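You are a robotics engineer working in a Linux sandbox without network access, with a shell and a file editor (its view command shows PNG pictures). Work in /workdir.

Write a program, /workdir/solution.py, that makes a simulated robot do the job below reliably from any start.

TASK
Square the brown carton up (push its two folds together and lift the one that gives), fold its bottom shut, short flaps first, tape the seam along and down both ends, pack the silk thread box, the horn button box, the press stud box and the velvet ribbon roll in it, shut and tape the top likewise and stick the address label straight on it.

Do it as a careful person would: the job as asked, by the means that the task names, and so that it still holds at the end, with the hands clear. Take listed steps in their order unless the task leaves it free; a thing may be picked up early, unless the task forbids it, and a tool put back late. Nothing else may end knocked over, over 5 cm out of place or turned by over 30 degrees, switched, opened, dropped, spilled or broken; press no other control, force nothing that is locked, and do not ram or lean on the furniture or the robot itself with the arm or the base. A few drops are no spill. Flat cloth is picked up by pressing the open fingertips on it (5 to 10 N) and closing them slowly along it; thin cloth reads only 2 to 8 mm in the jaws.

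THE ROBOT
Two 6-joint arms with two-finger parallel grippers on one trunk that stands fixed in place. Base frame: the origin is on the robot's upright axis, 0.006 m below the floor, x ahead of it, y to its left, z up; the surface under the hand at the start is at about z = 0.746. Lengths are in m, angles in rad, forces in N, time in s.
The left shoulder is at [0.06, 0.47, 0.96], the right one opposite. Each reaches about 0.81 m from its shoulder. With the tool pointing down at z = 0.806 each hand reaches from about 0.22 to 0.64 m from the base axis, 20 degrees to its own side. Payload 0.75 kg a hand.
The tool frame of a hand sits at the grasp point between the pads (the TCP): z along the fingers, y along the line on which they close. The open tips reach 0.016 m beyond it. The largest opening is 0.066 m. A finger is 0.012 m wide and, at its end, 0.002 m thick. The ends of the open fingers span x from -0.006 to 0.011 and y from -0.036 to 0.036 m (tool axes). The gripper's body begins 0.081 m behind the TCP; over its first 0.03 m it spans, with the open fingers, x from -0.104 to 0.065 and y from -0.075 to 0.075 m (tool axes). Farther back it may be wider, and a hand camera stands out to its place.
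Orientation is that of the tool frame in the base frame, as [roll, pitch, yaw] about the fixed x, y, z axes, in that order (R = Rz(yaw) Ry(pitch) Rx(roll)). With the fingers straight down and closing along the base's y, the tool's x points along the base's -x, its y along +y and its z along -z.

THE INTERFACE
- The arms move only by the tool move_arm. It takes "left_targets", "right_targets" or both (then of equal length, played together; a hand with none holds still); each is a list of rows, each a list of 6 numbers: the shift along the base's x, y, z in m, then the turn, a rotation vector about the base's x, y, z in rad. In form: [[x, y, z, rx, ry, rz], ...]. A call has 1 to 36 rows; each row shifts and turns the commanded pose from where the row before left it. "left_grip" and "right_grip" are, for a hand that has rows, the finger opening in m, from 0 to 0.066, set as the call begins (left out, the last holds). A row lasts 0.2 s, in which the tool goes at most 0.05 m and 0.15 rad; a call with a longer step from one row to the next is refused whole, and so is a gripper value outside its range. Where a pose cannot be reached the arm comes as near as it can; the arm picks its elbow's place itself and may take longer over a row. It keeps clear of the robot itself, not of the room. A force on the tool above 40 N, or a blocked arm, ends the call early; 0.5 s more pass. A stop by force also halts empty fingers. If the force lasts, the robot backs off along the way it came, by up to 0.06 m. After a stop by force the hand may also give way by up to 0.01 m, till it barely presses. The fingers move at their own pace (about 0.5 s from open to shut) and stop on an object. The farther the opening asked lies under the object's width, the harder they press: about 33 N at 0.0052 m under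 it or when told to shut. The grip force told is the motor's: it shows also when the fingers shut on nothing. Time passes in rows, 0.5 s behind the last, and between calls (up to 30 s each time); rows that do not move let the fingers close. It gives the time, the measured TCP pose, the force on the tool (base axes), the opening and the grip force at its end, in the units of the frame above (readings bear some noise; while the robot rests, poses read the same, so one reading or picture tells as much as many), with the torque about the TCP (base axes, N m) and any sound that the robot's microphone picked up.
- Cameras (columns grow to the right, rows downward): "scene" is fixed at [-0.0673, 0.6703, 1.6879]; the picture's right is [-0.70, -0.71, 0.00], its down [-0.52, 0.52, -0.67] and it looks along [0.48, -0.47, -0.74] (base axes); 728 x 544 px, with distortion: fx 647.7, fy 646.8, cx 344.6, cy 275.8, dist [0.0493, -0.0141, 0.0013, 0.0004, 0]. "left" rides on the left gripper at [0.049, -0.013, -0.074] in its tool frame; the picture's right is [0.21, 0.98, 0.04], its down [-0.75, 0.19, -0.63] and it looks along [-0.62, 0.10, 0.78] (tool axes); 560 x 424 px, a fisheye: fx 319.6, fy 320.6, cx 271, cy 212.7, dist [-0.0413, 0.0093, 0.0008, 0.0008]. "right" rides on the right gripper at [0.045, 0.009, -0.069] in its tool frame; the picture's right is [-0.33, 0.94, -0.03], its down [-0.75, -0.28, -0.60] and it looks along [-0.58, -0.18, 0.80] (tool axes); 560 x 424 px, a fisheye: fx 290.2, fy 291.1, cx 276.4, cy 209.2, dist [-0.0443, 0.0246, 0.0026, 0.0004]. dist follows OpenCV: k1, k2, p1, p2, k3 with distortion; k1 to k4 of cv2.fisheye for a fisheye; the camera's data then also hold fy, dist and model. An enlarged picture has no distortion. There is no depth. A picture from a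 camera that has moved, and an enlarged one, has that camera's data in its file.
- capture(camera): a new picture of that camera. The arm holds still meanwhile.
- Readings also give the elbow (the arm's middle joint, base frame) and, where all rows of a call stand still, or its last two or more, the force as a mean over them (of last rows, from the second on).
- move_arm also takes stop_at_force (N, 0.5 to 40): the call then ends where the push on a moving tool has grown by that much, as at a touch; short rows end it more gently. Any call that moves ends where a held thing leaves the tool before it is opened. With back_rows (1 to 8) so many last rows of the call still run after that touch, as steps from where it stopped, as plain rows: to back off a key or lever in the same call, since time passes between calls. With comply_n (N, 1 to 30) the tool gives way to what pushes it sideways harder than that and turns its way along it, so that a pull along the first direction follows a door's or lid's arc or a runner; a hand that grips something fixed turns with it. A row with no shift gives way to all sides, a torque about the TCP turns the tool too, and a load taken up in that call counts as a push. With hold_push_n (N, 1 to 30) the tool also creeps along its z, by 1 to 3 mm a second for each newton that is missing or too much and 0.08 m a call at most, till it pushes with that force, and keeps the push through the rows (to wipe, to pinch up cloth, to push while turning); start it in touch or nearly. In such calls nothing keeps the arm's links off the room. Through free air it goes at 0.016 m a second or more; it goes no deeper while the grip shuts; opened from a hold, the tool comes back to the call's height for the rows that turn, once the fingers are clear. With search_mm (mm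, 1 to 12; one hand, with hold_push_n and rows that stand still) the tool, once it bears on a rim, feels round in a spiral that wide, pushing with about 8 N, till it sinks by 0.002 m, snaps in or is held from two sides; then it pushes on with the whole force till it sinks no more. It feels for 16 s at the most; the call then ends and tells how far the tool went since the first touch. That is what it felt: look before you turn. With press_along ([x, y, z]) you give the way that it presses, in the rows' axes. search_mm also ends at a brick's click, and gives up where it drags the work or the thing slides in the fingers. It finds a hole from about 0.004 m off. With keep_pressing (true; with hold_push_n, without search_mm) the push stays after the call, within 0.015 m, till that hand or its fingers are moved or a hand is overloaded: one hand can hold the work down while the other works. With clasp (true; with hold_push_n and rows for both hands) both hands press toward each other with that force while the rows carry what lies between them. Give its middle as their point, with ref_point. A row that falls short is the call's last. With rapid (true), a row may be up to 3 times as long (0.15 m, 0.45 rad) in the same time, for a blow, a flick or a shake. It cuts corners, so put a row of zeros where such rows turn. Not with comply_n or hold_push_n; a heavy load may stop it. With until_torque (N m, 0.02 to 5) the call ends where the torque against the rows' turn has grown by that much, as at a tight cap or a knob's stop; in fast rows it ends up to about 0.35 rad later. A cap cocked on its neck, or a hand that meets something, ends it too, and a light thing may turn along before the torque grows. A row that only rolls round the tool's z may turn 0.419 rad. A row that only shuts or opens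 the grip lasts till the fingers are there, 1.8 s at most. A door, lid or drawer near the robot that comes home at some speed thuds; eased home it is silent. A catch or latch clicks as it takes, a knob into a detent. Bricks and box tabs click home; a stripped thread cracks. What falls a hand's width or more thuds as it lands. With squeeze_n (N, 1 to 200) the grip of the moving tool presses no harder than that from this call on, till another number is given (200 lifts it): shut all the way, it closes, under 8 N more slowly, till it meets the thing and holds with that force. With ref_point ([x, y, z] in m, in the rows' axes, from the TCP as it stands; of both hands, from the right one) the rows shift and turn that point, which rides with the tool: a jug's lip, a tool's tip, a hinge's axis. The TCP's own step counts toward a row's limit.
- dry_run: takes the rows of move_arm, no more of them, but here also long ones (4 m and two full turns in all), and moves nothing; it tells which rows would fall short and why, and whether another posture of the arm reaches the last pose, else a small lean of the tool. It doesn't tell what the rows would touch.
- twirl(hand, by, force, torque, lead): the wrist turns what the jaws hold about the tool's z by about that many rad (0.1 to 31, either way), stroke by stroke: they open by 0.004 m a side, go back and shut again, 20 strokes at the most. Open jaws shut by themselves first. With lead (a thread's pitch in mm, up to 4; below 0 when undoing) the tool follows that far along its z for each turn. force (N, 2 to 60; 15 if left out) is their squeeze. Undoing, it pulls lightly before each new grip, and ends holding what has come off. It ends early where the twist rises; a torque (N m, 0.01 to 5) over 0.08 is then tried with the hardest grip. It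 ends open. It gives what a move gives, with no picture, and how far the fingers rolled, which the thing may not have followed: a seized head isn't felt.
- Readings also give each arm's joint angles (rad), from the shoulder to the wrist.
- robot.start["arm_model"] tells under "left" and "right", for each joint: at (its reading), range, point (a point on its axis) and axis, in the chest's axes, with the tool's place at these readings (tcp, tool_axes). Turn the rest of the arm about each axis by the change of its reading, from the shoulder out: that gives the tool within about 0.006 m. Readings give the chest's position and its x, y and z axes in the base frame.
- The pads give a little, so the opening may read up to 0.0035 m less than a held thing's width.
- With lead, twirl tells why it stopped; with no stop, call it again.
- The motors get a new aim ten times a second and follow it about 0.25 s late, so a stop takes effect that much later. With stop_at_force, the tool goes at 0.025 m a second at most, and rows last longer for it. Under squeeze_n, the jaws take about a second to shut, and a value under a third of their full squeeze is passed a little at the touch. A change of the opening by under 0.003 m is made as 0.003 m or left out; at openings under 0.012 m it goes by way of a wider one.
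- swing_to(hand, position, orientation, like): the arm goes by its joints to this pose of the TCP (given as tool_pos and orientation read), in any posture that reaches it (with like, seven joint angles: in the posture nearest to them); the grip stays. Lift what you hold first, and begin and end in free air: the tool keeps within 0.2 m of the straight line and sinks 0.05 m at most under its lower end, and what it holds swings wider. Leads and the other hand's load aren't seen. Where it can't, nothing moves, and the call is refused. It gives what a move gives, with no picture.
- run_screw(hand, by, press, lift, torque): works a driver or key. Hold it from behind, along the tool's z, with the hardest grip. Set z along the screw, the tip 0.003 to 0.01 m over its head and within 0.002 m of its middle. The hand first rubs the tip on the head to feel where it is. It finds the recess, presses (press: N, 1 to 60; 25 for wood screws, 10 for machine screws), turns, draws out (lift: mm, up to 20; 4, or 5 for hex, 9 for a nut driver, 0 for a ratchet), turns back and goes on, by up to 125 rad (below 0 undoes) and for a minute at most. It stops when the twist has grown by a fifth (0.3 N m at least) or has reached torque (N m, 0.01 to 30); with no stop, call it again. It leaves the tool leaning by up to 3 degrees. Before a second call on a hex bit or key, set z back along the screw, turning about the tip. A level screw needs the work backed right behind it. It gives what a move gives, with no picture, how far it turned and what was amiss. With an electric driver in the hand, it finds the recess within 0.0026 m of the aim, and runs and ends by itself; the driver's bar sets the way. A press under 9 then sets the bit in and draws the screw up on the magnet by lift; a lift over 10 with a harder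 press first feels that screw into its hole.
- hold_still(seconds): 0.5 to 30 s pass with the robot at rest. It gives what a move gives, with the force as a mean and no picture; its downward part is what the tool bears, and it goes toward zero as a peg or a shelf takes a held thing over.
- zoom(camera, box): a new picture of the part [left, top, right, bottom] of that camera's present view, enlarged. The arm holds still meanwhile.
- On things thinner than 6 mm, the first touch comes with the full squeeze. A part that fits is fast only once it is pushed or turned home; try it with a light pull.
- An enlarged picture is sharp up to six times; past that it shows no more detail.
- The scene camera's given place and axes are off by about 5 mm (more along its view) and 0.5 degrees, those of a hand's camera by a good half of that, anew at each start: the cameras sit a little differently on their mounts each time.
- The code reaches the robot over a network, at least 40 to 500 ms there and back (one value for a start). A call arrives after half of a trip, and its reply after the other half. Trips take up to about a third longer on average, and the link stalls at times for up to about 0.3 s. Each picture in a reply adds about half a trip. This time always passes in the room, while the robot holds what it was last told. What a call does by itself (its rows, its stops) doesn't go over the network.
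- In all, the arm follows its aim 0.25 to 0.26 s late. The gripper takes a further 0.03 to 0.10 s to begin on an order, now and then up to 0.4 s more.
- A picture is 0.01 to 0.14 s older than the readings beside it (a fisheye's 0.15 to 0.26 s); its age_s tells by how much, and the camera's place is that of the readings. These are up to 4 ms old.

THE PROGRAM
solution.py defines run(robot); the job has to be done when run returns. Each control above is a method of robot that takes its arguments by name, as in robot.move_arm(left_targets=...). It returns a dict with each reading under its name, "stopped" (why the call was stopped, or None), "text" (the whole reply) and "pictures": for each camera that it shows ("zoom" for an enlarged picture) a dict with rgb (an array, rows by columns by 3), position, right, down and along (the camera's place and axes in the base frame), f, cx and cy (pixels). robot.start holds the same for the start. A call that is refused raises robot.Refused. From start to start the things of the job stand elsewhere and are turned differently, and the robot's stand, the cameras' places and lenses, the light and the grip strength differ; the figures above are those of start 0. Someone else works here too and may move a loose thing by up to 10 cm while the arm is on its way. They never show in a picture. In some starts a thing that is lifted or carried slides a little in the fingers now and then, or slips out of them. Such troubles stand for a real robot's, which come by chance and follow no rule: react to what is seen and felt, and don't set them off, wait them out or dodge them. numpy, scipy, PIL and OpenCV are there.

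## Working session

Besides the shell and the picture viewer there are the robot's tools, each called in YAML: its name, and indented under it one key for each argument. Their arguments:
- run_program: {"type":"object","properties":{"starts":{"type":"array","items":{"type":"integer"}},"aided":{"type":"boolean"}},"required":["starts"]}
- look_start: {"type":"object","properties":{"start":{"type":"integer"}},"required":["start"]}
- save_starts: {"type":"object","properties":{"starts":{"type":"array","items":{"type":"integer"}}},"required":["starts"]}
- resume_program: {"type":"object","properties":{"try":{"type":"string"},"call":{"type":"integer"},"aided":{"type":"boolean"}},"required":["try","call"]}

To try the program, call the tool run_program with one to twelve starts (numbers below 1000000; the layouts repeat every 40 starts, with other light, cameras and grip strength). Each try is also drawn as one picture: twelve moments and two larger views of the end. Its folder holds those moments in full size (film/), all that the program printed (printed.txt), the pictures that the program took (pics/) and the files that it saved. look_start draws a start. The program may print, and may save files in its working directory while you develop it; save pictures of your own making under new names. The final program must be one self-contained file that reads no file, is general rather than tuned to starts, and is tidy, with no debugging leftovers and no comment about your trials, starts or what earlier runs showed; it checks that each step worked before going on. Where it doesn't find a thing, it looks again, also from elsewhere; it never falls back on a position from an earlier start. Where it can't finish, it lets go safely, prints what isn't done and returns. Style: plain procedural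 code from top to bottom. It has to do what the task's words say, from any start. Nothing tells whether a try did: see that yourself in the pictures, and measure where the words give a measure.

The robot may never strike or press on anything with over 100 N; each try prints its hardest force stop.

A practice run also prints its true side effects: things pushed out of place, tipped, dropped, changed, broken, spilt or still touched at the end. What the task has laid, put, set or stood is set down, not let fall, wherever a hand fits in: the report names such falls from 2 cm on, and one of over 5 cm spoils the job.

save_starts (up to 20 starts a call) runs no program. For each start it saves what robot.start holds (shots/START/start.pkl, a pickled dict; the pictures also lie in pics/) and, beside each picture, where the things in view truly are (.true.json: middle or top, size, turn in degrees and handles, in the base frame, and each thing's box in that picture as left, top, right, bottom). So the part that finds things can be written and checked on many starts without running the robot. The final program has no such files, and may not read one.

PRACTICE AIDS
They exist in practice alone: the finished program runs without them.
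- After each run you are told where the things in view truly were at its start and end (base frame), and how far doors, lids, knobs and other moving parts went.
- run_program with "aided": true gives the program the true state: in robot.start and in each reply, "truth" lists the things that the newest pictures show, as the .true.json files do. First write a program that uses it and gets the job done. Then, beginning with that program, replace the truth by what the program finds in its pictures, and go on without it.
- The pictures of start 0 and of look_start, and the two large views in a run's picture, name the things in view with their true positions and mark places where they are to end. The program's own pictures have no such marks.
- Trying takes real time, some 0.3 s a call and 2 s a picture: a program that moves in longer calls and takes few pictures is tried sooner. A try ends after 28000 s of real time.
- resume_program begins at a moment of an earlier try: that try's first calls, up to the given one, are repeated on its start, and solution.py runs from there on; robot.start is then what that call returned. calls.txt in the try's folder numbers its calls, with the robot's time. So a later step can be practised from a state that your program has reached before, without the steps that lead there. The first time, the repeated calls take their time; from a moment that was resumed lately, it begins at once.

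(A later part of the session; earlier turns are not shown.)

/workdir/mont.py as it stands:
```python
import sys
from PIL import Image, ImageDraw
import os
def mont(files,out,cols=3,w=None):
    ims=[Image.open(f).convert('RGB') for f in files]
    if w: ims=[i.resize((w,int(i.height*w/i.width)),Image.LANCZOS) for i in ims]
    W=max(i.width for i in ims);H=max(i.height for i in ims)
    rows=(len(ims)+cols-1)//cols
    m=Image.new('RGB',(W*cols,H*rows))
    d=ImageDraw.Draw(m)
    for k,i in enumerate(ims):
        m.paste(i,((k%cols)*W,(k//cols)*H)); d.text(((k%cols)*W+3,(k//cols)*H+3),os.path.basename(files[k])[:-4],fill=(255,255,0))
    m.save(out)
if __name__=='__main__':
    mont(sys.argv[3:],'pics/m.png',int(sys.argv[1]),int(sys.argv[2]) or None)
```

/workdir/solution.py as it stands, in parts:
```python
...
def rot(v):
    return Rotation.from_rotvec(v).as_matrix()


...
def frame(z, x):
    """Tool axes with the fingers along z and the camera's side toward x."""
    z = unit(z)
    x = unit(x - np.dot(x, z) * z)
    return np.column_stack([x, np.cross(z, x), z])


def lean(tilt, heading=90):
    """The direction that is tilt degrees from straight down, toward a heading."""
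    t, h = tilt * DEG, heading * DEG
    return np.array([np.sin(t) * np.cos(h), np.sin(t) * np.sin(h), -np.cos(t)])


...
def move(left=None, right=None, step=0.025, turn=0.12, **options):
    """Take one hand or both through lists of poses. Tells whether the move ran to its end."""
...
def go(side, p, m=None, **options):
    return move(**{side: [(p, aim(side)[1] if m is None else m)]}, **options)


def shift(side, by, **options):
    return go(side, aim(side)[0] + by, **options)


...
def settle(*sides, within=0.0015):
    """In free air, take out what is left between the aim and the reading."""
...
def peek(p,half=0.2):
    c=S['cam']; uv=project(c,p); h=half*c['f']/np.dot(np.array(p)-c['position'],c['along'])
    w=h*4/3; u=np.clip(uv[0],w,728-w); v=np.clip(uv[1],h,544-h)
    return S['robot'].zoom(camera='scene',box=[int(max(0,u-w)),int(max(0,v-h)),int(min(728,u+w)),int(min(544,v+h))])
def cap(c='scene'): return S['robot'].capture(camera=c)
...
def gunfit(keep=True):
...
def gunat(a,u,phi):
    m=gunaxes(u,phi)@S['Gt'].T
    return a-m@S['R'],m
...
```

View /workdir/pics/m.png

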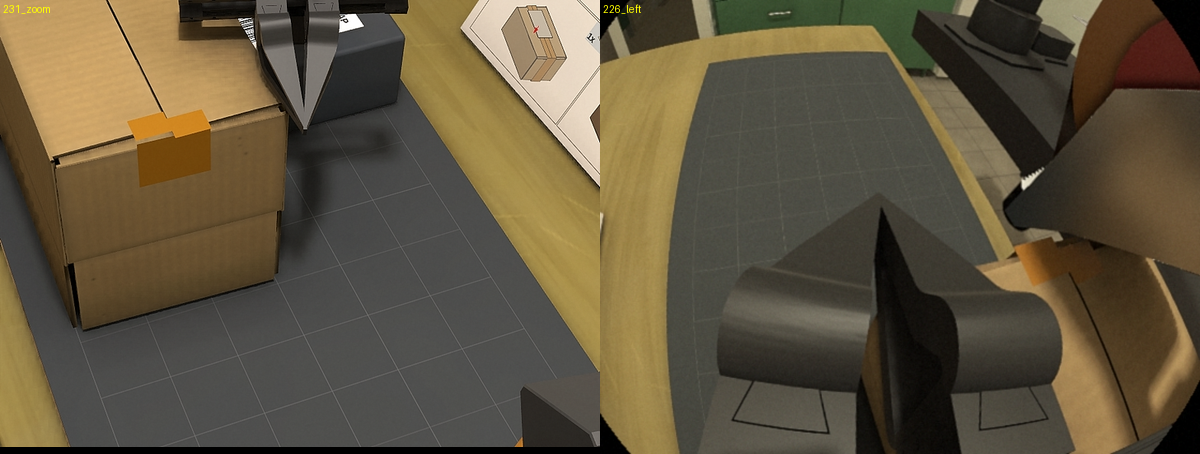

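```bash
cd /workdir && ls && cat b.sh && cat p.sh z.sh v.sh && cat src/1_arm.py
```

```text
b.sh
dev
mont.py
p.sh
pics
runs
shots
show_truth.py
solution.py
src
start0
tools.py
v.sh
z.sh
cd /workdir; (echo "RESUME='$1 $2'.split(); DRY=False"; cat src/*.py dev/cam.py dev/h.py dev/t.py) > solution.py; python3 dev/dry.py $ST
cd /workdir; n=$(ls -d runs/* | tail -1 | cut -d_ -f1); for d in ${n}_*; do echo "== $d"; grep -v '^ *$' $d/printed.txt | grep -E "${1:-.}" | tail -${2:-200} | sed -E "s/ g0.0//g; s/ [0-9]d//g; s/\[ /[/g; s/ +/ /g" | cut -c1-200; done
cd /workdir; rm -f pics/m.png; n=$(ls -d runs/* | tail -1 | cut -d_ -f1); python3 mont.py ${3:-$1} ${2:-480} $(for d in ${n}_*; do ls $d/pics/*${4:-zoom}.png | tail -$1; done)
cd /workdir; rm -f pics/m.png; n=$(ls -d runs/* | tail -1 | cut -d_ -f1); python3 mont.py ${1:-3} ${2:-600} $(ls ${n}_*${3}/pics/*.png | grep -v /000_ | grep -E "${4:-.}")
import cv2
import numpy as np
from scipy import ndimage
from scipy.optimize import least_squares
from scipy.spatial.transform import Rotation

X, Y, Z = np.eye(3)
DEG = np.pi / 180
SIDES = ("left", "right")
SHOULDER = {"left": np.array([0.06, 0.47, 0.96]), "right": np.array([0.06, -0.47, 0.96])}
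MIRROR = {"left": np.array([-1, 1, 1, -1, 1, -1]), "right": np.ones(6)}
UPPER, BEND, FORE, HAND = 0.30585, 0.19595, 0.3, 0.1997
LOW = np.array([-3.0, -1.75, 0.36, -3.0, -1.8, -3.0])
HIGH = np.array([3.0, 1.21, 3.05, 3.0, 2.16, 3.0])
TIP = np.array([0.002, 0, 0.016])

S = {}


class Trouble(Exception):
    """A step can't be done, or didn't work."""


# ---------------------------------------------------------------- geometry

def unit(v):
    v = np.asarray(v, float)
    return v / np.linalg.norm(v)


def rot(v):
    return Rotation.from_rotvec(v).as_matrix()


def rotvec(m):
    return Rotation.from_matrix(m).as_rotvec()


def frame(z, x):
    """Tool axes with the fingers along z and the camera's side toward x."""
    z = unit(z)
    x = unit(x - np.dot(x, z) * z)
    return np.column_stack([x, np.cross(z, x), z])


def lean(tilt, heading=90):
    """The direction that is tilt degrees from straight down, toward a heading."""
    t, h = tilt * DEG, heading * DEG
    return np.array([np.sin(t) * np.cos(h), np.sin(t) * np.sin(h), -np.cos(t)])


# ---------------------------------------------------------------- arms
# A pose is (place of the fingertips' middle, tool axes).

def forward(side, q):
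    """Elbow, wrist, fingertips and tool axes at these joint angles."""
    base = rot(Z * q[0])
    elbow = SHOULDER[side] + base @ rot(Y * (q[1] + BEND)) @ Z * UPPER
    arm = base @ rot(Y * (q[1] + q[2]))
    wrist = elbow + arm @ Z * FORE
    m = arm @ rot(Z * q[3]) @ rot(Y * q[4]) @ rot(Z * q[5])
    return elbow, wrist, wrist + m @ (Z * HAND + TIP), m


def postures(side, p, m):
    """The joint angles within range that reach a pose."""
    w = p - m @ (Z * HAND + TIP) - SHOULDER[side]
    d = np.linalg.norm(w)
    c = (d * d - UPPER ** 2 - FORE ** 2) / (2 * UPPER * FORE)
    if abs(c) > 1:
        return []
    e = np.arccos(c)
    q0 = np.arctan2(w[1], w[0])
    q1 = np.arccos(w[2] / d) - np.arctan2(FORE * np.sin(e), UPPER + FORE * c) - BEND
    q2 = e + BEND
    n = (rot(Z * q0) @ rot(Y * (q1 + q2))).T @ m
    both = [np.array([q0, q1, q2, np.arctan2(s * n[1, 2], s * n[0, 2]), s * np.arccos(np.clip(n[2, 2], -1, 1)),
                      np.arctan2(s * n[2, 1], -s * n[2, 0])]) for s in (1, -1)]
    return [q for q in both if np.all(q >= LOW) and np.all(q <= HIGH) and abs(q[4]) > 0.12]


def posture(side, p, m, near):
    """The joint angles for a pose that lie next to these."""
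    for q in postures(side, p, m):
        if np.abs(q - near).max() < 1.2 and q[4] * near[4] > 0:
            return q
    raise Trouble(f"the {side} hand can't reach {np.round(p, 3)}")


def joints(side):
    return np.delete(np.array(S["reply"][side + "_joint angles"], float), 2) * MIRROR[side]


def pose(side):
    """Where the hand is read to be."""
    m = Rotation.from_euler("xyz", S["reply"][side + "_orientation"]).as_matrix()
    return np.array(S["reply"][side + "_tool_pos"]) + m @ TIP, m


def aim(side):
    """Where the hand was last sent."""
    return S[side]["aim"]


def width(side):
    return S["reply"][side + "_grip_width"]


def reset_aim(side, at=None):
    """Take up the arm from a pose that was commanded as it is (or from where it stopped)."""
    at = at or pose(side)
    S[side] = dict(sent=at, aim=at, q=joints(side), drag=np.array([0, 1, 0.6, 0, 0, 0]), trim=np.zeros(6))


def lead(side, q, drag):
    """By how much the joints must be led to make up for their sag and friction."""
    r = np.linalg.norm((forward(side, q)[1] - SHOULDER[side])[:2]) - 0.45
    sag = np.array([0, 24 + 62 * r, 6.3, 0, 0, 0])
    friction = np.array([3.4, 20 + 35 * r, 9 + 10 * r, 4, 5, 4])
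    return (friction * drag - sag) / 1000


def step_between(a, b):
    return np.r_[(b[0] - b[1] @ TIP) - (a[0] - a[1] @ TIP), rotvec(b[1] @ a[1].T)]


def advance(side, arm, p, m):
    """Move an arm's aim on to a pose, and give the row that leads there."""
    q = posture(side, p, m, arm["q"])
    drag = np.clip(arm["drag"] + (q - arm["q"]) / 0.002, -1, 1)
    trim = arm["trim"] * np.exp(-np.abs(q - arm["q"]).max() / 0.5)
    sent = forward(side, np.clip(q + lead(side, q, drag) + trim, LOW - 0.04, HIGH + 0.005))[2:]
    row = step_between(arm["sent"], sent)
    arm.update(sent=sent, aim=(p, m), q=q, drag=drag, trim=trim)
    return row


def move(left=None, right=None, step=0.025, turn=0.12, **options):
    """Take one hand or both through lists of poses. Tells whether the move ran to its end."""
    ways = {s: w for s, w in zip(SIDES, (left, right)) if w is not None}
    arms = {s: dict(S[s]) for s in ways}
    rows = {s: [] for s in ways}
    for goals in zip(*ways.values()):
        legs = {}
        for s, (p, m) in zip(ways, goals):
            p0, m0 = arms[s]["aim"]
            legs[s] = p0, m0, p - p0, rotvec(m @ m0.T)
        n = max(max(np.linalg.norm(dp) / step, np.linalg.norm(dm) / turn) for _, _, dp, dm in legs.values())
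        n = max(1, int(np.ceil(n)))
        for k in np.arange(1, n + 1) / n:
            steps = {s: advance(s, arms[s], p + k * dp, rot(k * dm) @ m) for s, (p, m, dp, dm) in legs.items()}
            parts = 1 + int(max(max(np.linalg.norm(v[:3]) / 0.049, np.linalg.norm(v[3:]) / 0.149)
                                for v in steps.values()))
            for s in ways:
                rows[s] += [(steps[s] / parts).tolist()] * parts
    for i in range(0, max(map(len, rows.values())), 36):
        S["reply"] = S["robot"].move_arm(**{s + "_targets": rows[s][i:i + 36] for s in ways}, **options)
        if S["reply"]["stopped"] or "out of reach" in S["reply"]["text"]:
            for s in SIDES if S["reply"]["stopped"] else ways:
                reset_aim(s)
            return False
    S.update(arms)
    return True


def go(side, p, m=None, **options):
    return move(**{side: [(p, aim(side)[1] if m is None else m)]}, **options)


def shift(side, by, **options):
    return go(side, aim(side)[0] + by, **options)


def grip(side, opening, **options):
    move(**{side: [aim(side)] * 3, side + "_grip": opening}, **options)
    return width(side)


def settle(*sides, within=0.0015):
    """In free air, take out what is left between the aim and the reading."""
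    for _ in range(3):
        off = [s for s in sides if np.linalg.norm(aim(s)[0] - pose(s)[0]) > within]
        if not off:
            return
        for s in off:
            arm = S[s]
            arm["trim"] = np.clip(arm["trim"] + arm["q"] - joints(s), -0.08, 0.08)
            arm["q"] = joints(s)
        move(**{s: [aim(s)] for s in off})


def swing(side, p, m, q):
    """Go by the joints, in free air."""
    S["reply"] = S["robot"].swing_to(hand=side, position=(p - m @ TIP).tolist(),
                                     orientation=Rotation.from_matrix(m).as_euler("xyz").tolist(),
                                     like=np.insert(q * MIRROR[side], 2, 0).tolist())
    reset_aim(side, None if S["reply"]["stopped"] else (p, m))


def travel(side, p, m, q=None, **options):
    """Go through free air with all joints turning evenly."""
    if q is None:
        found = postures(side, p, m)
        if not found:
            raise Trouble(f"the {side} hand can't reach {np.round(p, 3)}")
        q = found[0]
    now = S[side]["q"]
    if q[4] * now[4] < 0 or abs(now[4]) < 0.12:
        swing(side, p, m, q)
        return go(side, p, m, **options)
    n = int(np.abs(q - now).max() / 0.1) + 2
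    return move(**{side: [forward(side, v)[2:] for v in np.linspace(now, q, n)[1:]]}, step=0.045, turn=0.145, **options)


def wait(seconds):
    while seconds > 0:
        S["reply"] = S["robot"].hold_still(seconds=float(np.clip(seconds, 0.5, 30)))
        seconds -= 30
```

```bash
cd /workdir && cat dev/h.py && echo ------- && cat dev/t.py && echo ------ && cat dev/dry.py && echo ----- && cat dev/cam.py dev/lay.py tools.py
```

```text
import pickle, os, time, traceback
np.set_printoptions(precision=4,suppress=True,linewidth=200)
D=DEG
DOWN=np.diag([-1.,1,-1])
VERB=[1]
class Wrap:
    def __init__(s,r,n): s.r=r; s.n=n; s.Refused=r.Refused; s.start=r.start; s.f=open('state.pkl','wb'); s.last=None
    def dump(s):
        if s.last and VERB[0]:
            r=S['reply']; k,kw=s.last; o=''
            for h in SIDES:
                if h+'_targets' in kw or kw.get('hand')==h:
                    a,b=pose(h); p,m=aim(h)
                    o+=f"{h[0].upper()}{(a*1000).round().astype(int)} e{((a-p)*1000).round().astype(int)} {np.degrees(np.linalg.norm(rotvec(b@m.T))):.0f}d F{np.round(r[h+'_contact_force']).astype(int)} g{r[h+'_grip_width']*1000:.1f} "
            if o: print(s.n,' '.join(o.split()),r['stopped'] or '','REACH' if 'out of reach' in r['text'] else '',*[f'{k}: {v}' for k,v in r.items() if not k.startswith(('left_','right_','chest')) and 'allow' not in k and 'stop' not in k and k not in('stopped','text','time','arm_model','truth','pictures')],tline())
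        s.last=None
        d={k:v for k,v in S.items() if k not in('robot','shots')}; d['reply']={k:v for k,v in d['reply'].items() if k not in('pictures','truth')}
        pickle.dump((s.n,d),s.f); s.f.flush()
    def __getattr__(s,k):
        def f(**kw):
            s.dump(); s.n+=1; r=getattr(s.r,k)(**kw); s.last=(k,kw); truth(r); return r
        return f
def truth(r):
    S.setdefault('T',{}).update({t['name']:t for t in r.get('truth',[])})
    for t in r.get('truth',[]):
        if t['name'].endswith('wall'): S['wall']=180-t['now'] if 'back' in t['name'] else t['now']
def tline():
    o=f"| W{wall():.1f} "; T=S['T']
    for n in sorted(T):
        t=T[n]
        if 'now' in t:
            if abs(t['now'])>2.5 and 'wall' not in n: o+=''.join(w[0] for w in n.split()[2:4]).upper()+f"={t['now']:.0f} "
        elif n in('brown carton','red tape gun')[:S.get('tn',1)]: o+=f"{n.split()[-1][0]}{[round(1000*v) for v in t.get('centre',t.get('top'))]} y{t.get('yaw'):.0f} t{t.get('tilt')} ".replace(', ',',')
    if o==S.get('tline'): return ''
    S['tline']=o
    return o
def say(*a):
    S['robot'].dump(); print('  ',*a,tline())
def run(robot):
    n=0; S['reply']=robot.start
    for s in SIDES: S[s]={}; reset_aim(s)
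    if RESUME:
        n=int(RESUME[1]); f=open(f'/workdir/runs/{RESUME[0]}/state.pkl','rb')
        while True:
            i,d=pickle.load(f)
            if i==n: break
        if 'r' in d:
            for s in SIDES: p,m=d.pop(s); reset_aim(s,(p+m@TIP,m))
            d.pop('r')
        S.update(d); S['reply']=robot.start
    else: S['cam']={k:v for k,v in robot.start['pictures']['scene'].items() if k!='rgb'}
    S['robot']=Wrap(robot,n); truth(robot.start)
    try: main(S['robot'])
    except Exception: S['robot'].dump(); print("\n".join(l for l in traceback.format_exc().split("\n") if l.startswith("  File") or not l.startswith(" "))[-500:])
    finally: S['robot'].dump(); print('END',S['robot'].n,round(S['reply']['time'])); print(' '*3000)
def peek(p,half=0.2):
    c=S['cam']; uv=project(c,p); h=half*c['f']/np.dot(np.array(p)-c['position'],c['along'])
    w=h*4/3; u=np.clip(uv[0],w,728-w); v=np.clip(uv[1],h,544-h)
    return S['robot'].zoom(camera='scene',box=[int(max(0,u-w)),int(max(0,v-h)),int(min(728,u+w)),int(min(544,v+h))])
def cap(c='scene'): return S['robot'].capture(camera=c)
def variant(starts):
    b=np.array(S['T']['black project board']['centre'][:2])
    P={0:(.469,-.283),1:(.419,-.157),2:(.42,-.164),3:(.522,-.234),4:(.483,-.283),5:(.483,-.093),6:(.469,-.148),7:(.45,-.178),8:(.485,-.198),9:(.441,-.153),10:(.464,-.194),11:(.482,-.305),12:(.403,-.207),13:(.39,-.405),14:(.479,-.331),15:(.482,-.172),16:(.479,-.136),17:(.504,-.105),18:(.456,-.226),19:(.458,-.123)}
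    return int(np.argmin([np.linalg.norm(b-P[s]) for s in starts]))
def wall(): return S['wall']
def ang(n): return S['T'][f'brown carton {n} flap']['now']
def tboard():
    b=S['T']['black project board']; return np.array(b['centre'])+Z*0.006,rot(Z*(b['yaw']+90)*D)
def tcarton():
    """middle of the walls; axes: x front->back wall, y right->left wall, z toward the bottom flaps"""
    c={k:np.array(S['T'][('brown carton '+k).strip()]['centre']) for k in('','back wall','left wall','right wall')}
    y=unit(c['left wall']-c['right wall']); x=c['back wall']-c['']; x=unit(x-y*(x@y))
    return sum(c.values())/4,np.column_stack([x,y,np.cross(x,y)])
def flat():
    t=S['T']['brown carton left wall']; i=S['T']['brown carton inside']; C=rot(Z*(i['yaw']+90)*D)
    o=np.array(t['centre'])+C@[0,0.075,0]; o[2]=S['T']['black project board']['foot_top_z'][1]
    return o,C
def sync():
    for s in SIDES: swing(s,*pose(s),joints(s))
def cstate():
    c,K=tcarton(); say('carton',(c*1000).round(),'x',K[:,0].round(2),'z',K[:,2].round(2))
def qs(side,p,m): print(side,[q.round(2) for q in postures(side,p,m)])
def gunframe():
    o,B=tboard(); return o+B@[0.007,-0.321,0],B@rot(Z*10*D)
def gunaxes(u,phi):
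    c,s=np.cos(phi*D),np.sin(phi*D); return np.column_stack([-c*Z+s*u,-s*Z-c*u,np.cross(Z,u)])
def gunfit(keep=True):
    if DRY: return
    t=S['T']['red tape gun']; p,m=pose('right'); G0=m@S['Gt']
    h=np.array(t['handles'][0]) if 'handles' in t else None
    def res(v):
        G=rot(v)@G0; r=[np.arccos(G[2,2])-t['tilt']*D,np.cross(G[:,0],[np.cos(t['yaw']*D),np.sin(t['yaw']*D),0])[2],*(v*0.02)]
        if h is not None: r+=list((h-t['centre']-G@[-0.094,-0.017,0])/0.095)
        else: r+=list(np.cross(G[:,1],G0[:,1])*0.2)
        return r
    s=least_squares(res,np.zeros(3)); G=rot(s.x)@G0; R=t['centre']+G@[0.141,-0.051,0]
    d=np.degrees(rotvec(G0.T@G)).round().astype(int)
    if keep: S['Gt']=m.T@G; S['R']=m.T@(R-p)
    c,K=tcarton(); say('gun slip',d,'roller in carton',(K.T@(R-c)*1000).round().astype(int),'axis',(K.T@G[:,2]).round(2),'H' if h is not None else '')
    return R,G
def gunat(a,u,phi):
    m=gunaxes(u,phi)@S['Gt'].T
    return a-m@S['R'],m
def takegun():
    g,G=gunframe(); m=G@frame(lean(30,0),X); p=g+G@[-0.036,-0.017,0.016]
    travel('right',p+Z*0.15,m,right_grip=0.05); go('right',p+Z*0.05); settle('right'); cap('right'); go('right',p,step=0.008); grip('right',0)
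    p,m=pose('right'); S['Gt']=m.T@G; S['R']=m.T@(g+G@[0.141,-0.051,0.029]-p)
    shift('right',Z*0.03,step=0.006); shift('right',Z*0.2); cap('right'); gunfit()
def putgun():
    g,G=gunframe(); m=G@frame(lean(30,0),X); p=g+G@[-0.036,-0.017,0.016]
    travel('right',p+Z*0.15,m); go('right',p+Z*0.03); go('right',p,step=0.006); grip('right',0.05); shift('right',Z*0.12)
-------
def main(robot):
    c=np.array([0.4025,-0.1385,0.869]); K=rot(Z*22.3*D); x,y=K[:,0],K[:,1]; top=c+Z*0.0525; gunfit()
    at=lambda s,h,phi,l=0:gunat(top+y*s/1000+Z*h/1000+x*l/1000,y,phi)
    def to(*a,step=0.006): move(right=[at(*v) for v in a],step=step,turn=0.06); gunfit(False)
    to((-106,-10,5)); to((-118,-5,5),(-118,12,5),(-100,12,5)); to((-95,4,5))
    for s in(-70,-45,-20): to((s,4,5))
    shift('left',Z*0.04); mL=frame(lean(65,-110),Z); go('left',top+x*0.06+y*0.04+Z*0.03,mL,left_grip=0); settle('left'); shift('left',-Z*0.042,step=0.008)
    to((20,4,-10)); to((60,4,-20)); to((100,4,-30)); to((115,10,-35),(124,-5,-40),(124,-15,-40))
    for s in (116,112,108,104): to((s,-15,-40))
    to((106,-35,-40)); cap('left')
    to((130,-35,-40),(150,0,-25),(150,50,-10),(130,90,0)); to((-100,80,5),(-220,60,20),step=0.02); peek(top,0.13)
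------
import sys,os,io,contextlib,json,glob
os.chdir('/tmp'); G={}; exec(compile(open('/workdir/solution.py').read(),'/workdir/solution.py','exec'),G); globals().update(G)
class Fake:
    class Refused(Exception): pass
    def __init__(s,start):
        if RESUME:
            f=open(f'/workdir/runs/{RESUME[0]}/state.pkl','rb')
            while True:
                i,d=pickle.load(f)
                if i==int(RESUME[1]): break
            s.start=d.get('reply',d.get('r'))
        else:
            s.start=pickle.load(open(f'/workdir/shots/{start}/start.pkl','rb')); s.start['truth']=sum([(lambda t:t if isinstance(t,list) else t['things'])(json.load(open(f))) for f in glob.glob(f'/workdir/shots/{start}/pics/*.true.json')],[])
        s.r=dict(s.start,stopped=None,text=''); s.cmd={}
    def put(s,h,p,m,near):
        s.cmd[h]=p,m; s.r[h+'_tool_pos']=p; s.r[h+'_orientation']=Rotation.from_matrix(m).as_euler('xyz')
        qs=postures(h,p+m@TIP,m)
        if qs: s.r[h+'_joint angles']=np.insert(min(qs,key=lambda q:abs(q-near).sum())*MIRROR[h],2,0)
    def move_arm(s,**k):
        s.r=dict(s.r)
        for h in SIDES:
            if h+'_targets' in k:
                p,m=s.cmd.get(h,(S[h]['sent'][0]-S[h]['sent'][1]@TIP,S[h]['sent'][1]))
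                for r in k[h+'_targets']: p=p+r[:3]; m=rot(r[3:])@m
                s.put(h,p,m,S[h]['q']); n=len(k[h+'_targets'])
                if h+'_grip' in k: s.r[h+'_grip_width']=max(0.003,k[h+'_grip'])
        s.r['time']+=0.2*n+0.8
        return s.r
    def swing_to(s,hand,position,orientation,like):
        s.r=dict(s.r); s.put(hand,np.array(position),Rotation.from_euler('xyz',orientation).as_matrix(),np.delete(like,2)*MIRROR[hand]); return s.r
    def __getattr__(s,k): return lambda **kw:s.r
o=io.StringIO(); G['DRY']=True
with contextlib.redirect_stdout(o): run(Fake(int(sys.argv[1]) if len(sys.argv)>1 else 7))
t=o.getvalue().strip().split('\n'); print('\n'.join(l[:200] for l in (t if os.environ.get('V') else t[-16:] if any('Trouble' in l or 'Error' in l for l in t) else t[-1:]) if '^^' not in l))
-----


def project(cam, pts):
    d = np.asarray(pts, float) - cam["position"]
    x, y, z = d @ cam["right"], d @ cam["down"], d @ cam["along"]
    k = cam.get("dist")
    if cam.get("model") == "fisheye":
        r = np.hypot(x, y) + 1e-12
        t = np.minimum(np.arctan2(r, z), 1.6)
        s = t * (1 + k[0] * t ** 2 + k[1] * t ** 4 + k[2] * t ** 6 + k[3] * t ** 8) / r
        x, y = x * s, y * s
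    else:
        z = np.maximum(z, 1e-3)
        x, y = x / z, y / z
        if k is not None:
            r = np.minimum(x * x + y * y, 1.2)
            s = 1 + k[0] * r + k[1] * r ** 2 + k[4] * r ** 3
            x, y = (x * s + 2 * k[2] * x * y + k[3] * (r + 2 * x * x),
                    y * s + k[2] * (r + 2 * y * y) + 2 * k[3] * x * y)
    return np.stack([cam["cx"] + cam["f"] * x, cam["cy"] + cam.get("fy", cam["f"]) * y], -1)
import json,glob,pickle,numpy as np
def things(s):
    T={}
    for f in glob.glob(f'/workdir/shots/{s}/pics/*.true.json'):
        t=json.load(open(f)); t=t if isinstance(t,list) else t['things']
        T.update({x['name']:x for x in t})
    return T
def start(s): return pickle.load(open(f'/workdir/shots/{s}/start.pkl','rb'))
import json,cv2,numpy as np,sys,glob,pickle,os
np.set_printoptions(precision=4,suppress=True,linewidth=220)
exec(open('/workdir/dev/kin.py').read()); exec(open('/workdir/dev/cam.py').read())
def load(f):
    c=json.load(open(f[:-4]+'.json')); c={k:(np.array(v) if isinstance(v,list) else v) for k,v in c.items()}
    c['rgb']=cv2.imread(f)[:,:,::-1].copy(); return c
def ortho(c,o,ex,ey,xr,yr,res):
    xs=np.arange(xr[0],xr[1],res); ys=np.arange(yr[1],yr[0],-res)
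    P=np.array(o)+xs[None,:,None]*np.array(ex)+ys[:,None,None]*np.array(ey)
    uv=project(c,P).astype(np.float32)
    return cv2.remap(c['rgb'],uv[...,0],uv[...,1],cv2.INTER_CUBIC)
def grid(im,xr,yr,res,st=0.02):
    im=im.copy()
    for x in np.arange(np.ceil(xr[0]/st)*st,xr[1],st):
        u=int(round((x-xr[0])/res)); cv2.putText(im,f'{x*1000:.0f}',(u-10,12),0,0.35,(255,255,0),1)
        for y in np.arange(np.ceil(yr[0]/st)*st,yr[1],st):
            v=int(round((yr[1]-y)/res)); cv2.drawMarker(im,(u,v),(0,255,255),cv2.MARKER_CROSS,5); cv2.putText(im,f'{y*1000:.0f}',(2,v+3),0,0.35,(255,255,0),1)
    return im
def save(im,f='/workdir/pics/m.png'): cv2.imwrite(f,np.ascontiguousarray(im[:,:,::-1]))
def gam(im,g=0.6): return (255*(im/255.)**g).astype(np.uint8)
def jac(side,q):
    J=np.zeros((6,6)); _,_,p,m=fk(side,q)
    for i in range(6):
        d=np.zeros(6); d[i]=1e-6; _,_,p2,m2=fk(side,q+d); J[:3,i]=(p2-p)/1e-6; J[3:,i]=rotvec(m2@m.T)/1e-6
    return J
```

```bash
cd /workdir && sh b.sh 051_start9 159 && ls runs | tail -30 && ls runs/052_start9 && cat runs/052_start9/printed.txt | grep -v '^ *$' | cut -c1-200 | head -40
```

```text
END 185 555
028_start7
029_start7
030_start7
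031_start7
032_start1
032_start16
032_start2
032_start9
033_start10
033_start7
033_start9
034_start9
035_start9
036_start9
037_start9
038_start9
039_start9
040_start9
041_start9
042_start9
043_start9
044_start9
045_start9
046_start9
047_start9
048_start9
049_start9
050_start9
051_start9
052_start9
calls.txt
film
film.png
pics
printed.txt
solution.py
state.pkl
   gun slip [-4  0  1] roller in carton [  -3 -122   21] axis [-1.  -0.1  0. ] H 
160 R[ 469 -277 1072] e[ 3 -3 -10] 2d F[ 3 -3 -10] g21.6   
   gun slip [ 3 -1  0] roller in carton [  -3 -120   26] axis [-1.    0.04  0.04] H 
161 R[ 468 -274 1097] e[ 4 -6 -7] 3d F[ 0 -7 -3] g22.0   heard: rip | W87.8 c[331,-165,869] y-67 t90 BB=90 FB=90 LB=90 RB=90 
   gun slip [ 0 -1  1] roller in carton [  -6 -119   54] axis [-1.   -0.    0.03] H 
162 R[ 465 -270 1092] e[ 3 -7 -4] 3d F[ 2 -6 1] g22.0   heard: rip | W87.8 c[330,-163,871] y-67 t90 BB=90 FB=90 LB=90 RB=90 
   gun slip [3 0 2] roller in carton [  -2 -120   44] axis [-1.    0.05  0.02] H 
163 R[ 459 -251 1091] e[ 6 -11 -5] 4d F[-1 -9 -6] g23.4   
   gun slip [ 1 -1  7] roller in carton [  -6 -121   38] axis [-1.    0.01  0.04] H 
164 R[ 449 -230 1090] e[ 6 -13 -7] 6d F[ -1 -13 -8] g25.6   
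   gun slip [-6 -6 12] roller in carton [ -22 -121   36] axis [-0.99 -0.11  0.12] H 
165 R[ 442 -210 1089] e[ 8 -16 -7] 7d F[ 0 -16 -8] g28.1   | W87.8 c[330,-163,871] y-68 t90 BB=90 FB=90 LB=90 RB=90 
   gun slip [-11  -9  17] roller in carton [ -33 -121   38] axis [-0.96 -0.18  0.2 ] H 
166 L[378 -59 946] e[ 0 -1 -4] 1d F[-1 -1 -4] g50.0   | W89.2 c[269,-2,869] y-69 t90 BB=90 FB=90 LB=90 RB=90 
167 L[443 -75 951] e[0 4 0] 0d F[-13 9 0] g0.0   
168 L[442 -78 951] e[0 1 0] 0d F[-13 11 0] g0.0   
169 L[443 -82 922] e[ 1 -3 12] 1d F[ 4 -1 8] g0.0   | W89.2 c[269,-3,871] y-69 t90 BB=90 FB=90 LB=90 RB=90 
170 R[ 399 -115 1095] e[-3 0 -7] 2d F[-3 -8 -7] g21.6   
   gun slip [ 1 -6  0] roller in carton [ -27 -154   39] axis [-0.99  0.02  0.12] H 
171 R[ 374 -49 1093] e[-1 0 -6] 1d F[ -2 -10 -7] g21.6   | W89.2 c[270,1,871] y-71 t90 BB=90 FB=90 LB=90 RB=90 
   gun slip [ 1 -7  0] roller in carton [ -28 -120   39] axis [-0.99  0.03  0.12] H 
172 R[ 349 13 1084] e[ 1 -2 -6] 1d F[ -2 -14 -7] g21.6   | W89.1 c[299,64,871] y-92 t90 BB=90 FB=90 LB=90 RB=90 
   gun slip [ 1 -8  1] roller in carton [ -55 -106   40] axis [-0.99  0.08  0.12] H 
173 R[ 333 59 1063] e[ 4 -4 5] 2d F[1 1 5] g22.3   | W87.4 c[299,69,871] y-92 t90 BB=90 FB=90 LB=90 RB=90 
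   gun slip [ -2 -12   5] roller in carton [ -66 -102   43] axis [-0.98  0.12  0.17] H 
174 R[ 335 54 1055] e[ 3 -1 -3] 1d F[ 2 15 1] g22.7   
   gun slip [ -2 -14   6] roller in carton [ -73 -106   37] axis [-0.97  0.13  0.21] H 
175 R[ 335 51 1053] e[ 2 -1 -4] 1d F[ 2 15 1] g22.7   
   gun slip [ -2 -14   6] roller in carton [ -74 -107   34] axis [-0.97  0.14  0.21] H 
176 R[ 338 47 1054] e[ 3 -1 -4] 1d F[ 2 14 0] g22.3   
   gun slip [ -2 -14   4] roller in carton [ -74 -108   32] axis [-0.97  0.15  0.21] H 
177 R[ 339 43 1054] e[ 2 -1 -4] 1d F[ 1 14 0] g22.0   
   gun slip [ -1 -14   3] roller in carton [ -76 -108   29] axis [-0.97  0.15  0.21] H 
178 R[ 341 43 1040] e[ 5 -3 2] 2d F[ 0 -1 6] g22.0   heard: snap 
   gun slip [  0 -17   4] roller in carton [ -82 -114   22] axis [-0.95  0.2   0.22] H 
180 R[ 367 -31 1168] e[ 31 -77 131] 38d F[ 4 12 0] g21.6   | W87.4 c[299,69,870] y-92 t90 BB=90 FB=90 LB=90 RB=90 
181 R[ 370 -39 1175] e[ -1 2 -10] 1d F[ 3 12 0] g21.6   
   gun slip [  1 -25   0] roller in carton [-109  -63  134] axis [-0.9   0.02  0.44] H 
182 R[ 525 -419 1130] e[-2 -1 -5] 1d F[-7 2 -8] g21.6   
   gun slip [ -2 -21  -2] roller in carton [-100 -410  119] axis [-0.93 -0.16  0.34] H 
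```

View /workdir/start0/pics/000_scene.png

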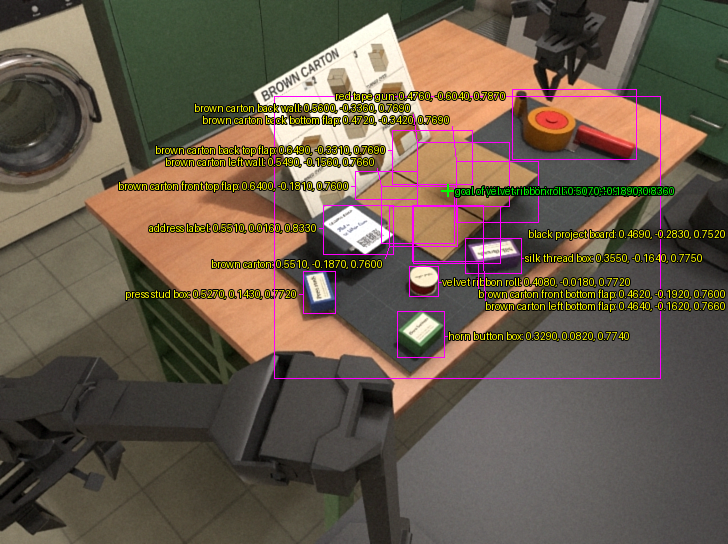

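```bash
cd /workdir && cat runs/051_start9/solution.py | sed -n '/^def main/,$p' && cat > dev/t.py <<'E'
def main(robot):
    c=np.array([0.4025,-0.1385,0.869]); K=rot(Z*22.3*D); x,y=K[:,0],K[:,1]; top=c+Z*0.0525; gunfit()
    at=lambda s,h,phi,l=0:gunat(top+y*s/1000+Z*(h+7)/1000+x*l/1000,y,phi)
    def to(*a,step=0.006): move(right=[at(*v) for v in a],step=step,turn=0.06); gunfit(False)
    to((-106,-15,5)); to((-122,-5,5),(-122,22,5),(-98,22,5)); to((-95,0,5))
    for s in(-70,-45,-20): to((s,0,5))
    shift('left',Z*0.04); mL=frame(lean(65,-110),Z); go('left',top+x*0.06+y*0.04+Z*0.03,mL,left_grip=0); settle('left'); shift('left',-Z*0.042,step=0.008)
    to((20,0,-10)); to((60,0,-20)); to((100,0,-30)); peek(top,0.2); to((115,6,-35),(126,-5,-40),(126,-20,-40))
    for s in (116,112,108,104): to((s,-20,-40))
    peek(top,0.2); to((106,-40,-40)); cap('left')
    to((130,-40,-40),(150,0,-25),(150,50,-10),(130,90,0)); to((-100,80,5),(-220,60,20),step=0.02); peek(top,0.13)
E
sh b.sh 051_start9 159
```

```text
def main(robot):
    takegun(); cap(); gunfit(); peek(pose('right')[0],0.2)
    c,K=tcarton(); K=rot(Z*23*D); x,y=K[:,0],K[:,1]; top=c+Z*0.0525
    at=lambda s,h,phi:gunat(top+y*s/1000+Z*h/1000,y,phi)
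    def to(*a,step=0.006): move(right=[at(*v) for v in a],step=step,turn=0.06); gunfit(False)
    p,m=at(-170,0,5); travel('right',p,m); cap(); gunfit(); move(right=[at(-130,-22,5)]); settle('right'); peek(top-y*0.1+Z*0.1,0.2); gunfit(); cap('right')
    for s in range(-120,-85,3):
        to((s,-22,5))
        if 'rip' in S['reply']['text'].replace('grip',''): break
END 187 556
```

resume_program:
  try: "051_start9"
  call: 159
  aided: true

```text
start 9: the program ran to its end; ended at 552 s after 27 calls; force stops 0; side effects: swap carton back bottom is still touched; swap gun is still touched; picture: runs/053_start9/film.png
truly, at the start (base frame, m): brown carton middle [0.449, -0.078, 0.745], turned -93.0 degrees; silk thread box middle [0.343, 0.147, 0.76], turned -145.0 degrees; brown carton inside top [0.405, -0.076, 0.821], turned -93.0 degrees; horn button box middle [0.376, 0.245, 0.759], turned 87.0 degrees; press stud box middle [0.566, 0.259, 0.757], turned 161.0 degrees; velvet ribbon roll middle [0.427, 0.128, 0.757], turned 50.0 degrees; address label middle [0.535, 0.143, 0.818], turned -93.0 degrees; label feeder middle [0.561, 0.142, 0.78], turned -93.0 degrees; brown carton front bottom flap middle [0.361, -0.074, 0.745], turned to 0.0 degrees (shut 90.0, open 0.0); brown carton left bottom flap middle [0.366, -0.044, 0.751], turned to 0.0 degrees (shut 90.0, open 0.0); brown carton back bottom flap middle [0.353, -0.223, 0.754], turned to 0.0 degrees (shut 90.0, open 0.0); brown carton left wall middle [0.451, -0.048, 0.751], turned to 2.0 degrees (shut 90.0, open 0.0); brown carton right bottom flap middle [0.356, -0.254, 0.747], turned to -0.0 degrees (shut 90.0, open 0.0); black project board middle [0.441, -0.153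, 0.737], turned -93.0 degrees; brown carton back wall middle [0.442, -0.228, 0.754], turned to 178.0 degrees (shut 90.0, open 0.0); brown carton right wall middle [0.44, -0.258, 0.747], turned to 2.0 degrees (shut 90.0, open 0.0)
truly, at the end (base frame, m): brown carton middle [0.33, -0.166, 0.869], turned -67.0 degrees; silk thread box middle [0.343, 0.147, 0.76], turned -145.0 degrees; brown carton inside top [0.401, -0.136, 0.914], turned -67.0 degrees; horn button box middle [0.376, 0.245, 0.759], turned 87.0 degrees; press stud box middle [0.566, 0.259, 0.757], turned 161.0 degrees; velvet ribbon roll middle [0.427, 0.128, 0.757], turned 50.0 degrees; address label middle [0.535, 0.143, 0.818], turned -93.0 degrees; brown carton back bottom flap middle [0.438, -0.127, 0.92], turned to 90.3 degrees (shut 90.0, open 0.0); red tape gun middle [0.522, -0.429, 1.106], turned 113.0 degrees; brown carton back wall middle [0.474, -0.112, 0.869], turned to 92.2 degrees (shut 90.0, open 0.0); brown carton left bottom flap middle [0.374, -0.076, 0.916], turned to 90.0 degrees (shut 90.0, open 0.0); brown carton left wall middle [0.361, -0.04, 0.869], turned to 87.8 degrees (shut 90.0, open 0.0); brown carton front bottom flap middle [0.365, -0.151, 0.92], turned to 90.3 degrees (shut 90.0, open 0.0); brown carton right bottom flap middle [0.429, -0.202, 0.916], turned to 90.0 degrees (shut 90.0, open 0.0); brown carton back top flap middle [0.474, -0.112, 0.781], turned to -0.3 degrees (shut 90.0, open 0.0); brown carton right wall middle [0.443, -0.238, 0.869], turned to 87.8 degrees (shut 90.0, open 0.0)
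truly, parts that move: brown carton front bottom flap turns from 90 (shut) to 0 (open) degrees: 0 at the start, 0 to 90.3 on the way, 90.3 at the end; brown carton left bottom flap turns from 90 (shut) to 0 (open) degrees: 0 at the start, 0 to 90 on the way, 90 at the end; brown carton back bottom flap turns from 90 (shut) to 0 (open) degrees: 0 at the start, 0 to 90.3 on the way, 90.3 at the end; brown carton left wall turns from 90 (shut) to 0 (open) degrees: 2 at the start, 2 to 87.8 on the way, 87.8 at the end; brown carton right bottom flap turns from 90 (shut) to 0 (open) degrees: -0 at the start, -0 to 90 on the way, 90 at the end; brown carton back wall turns from 90 (shut) to 0 (open) degrees: 178 at the start, 92.2 to 178 on the way, 92.2 at the end; brown carton right wall turns from 90 (shut) to 0 (open) degrees: 2 at the start, 2 to 87.8 on the way, 87.8 at the end; brown carton front top flap turns from 90 (shut) to 0 (open) degrees: 1 at the start, 1 to 1 on the way, 1 at the end
```

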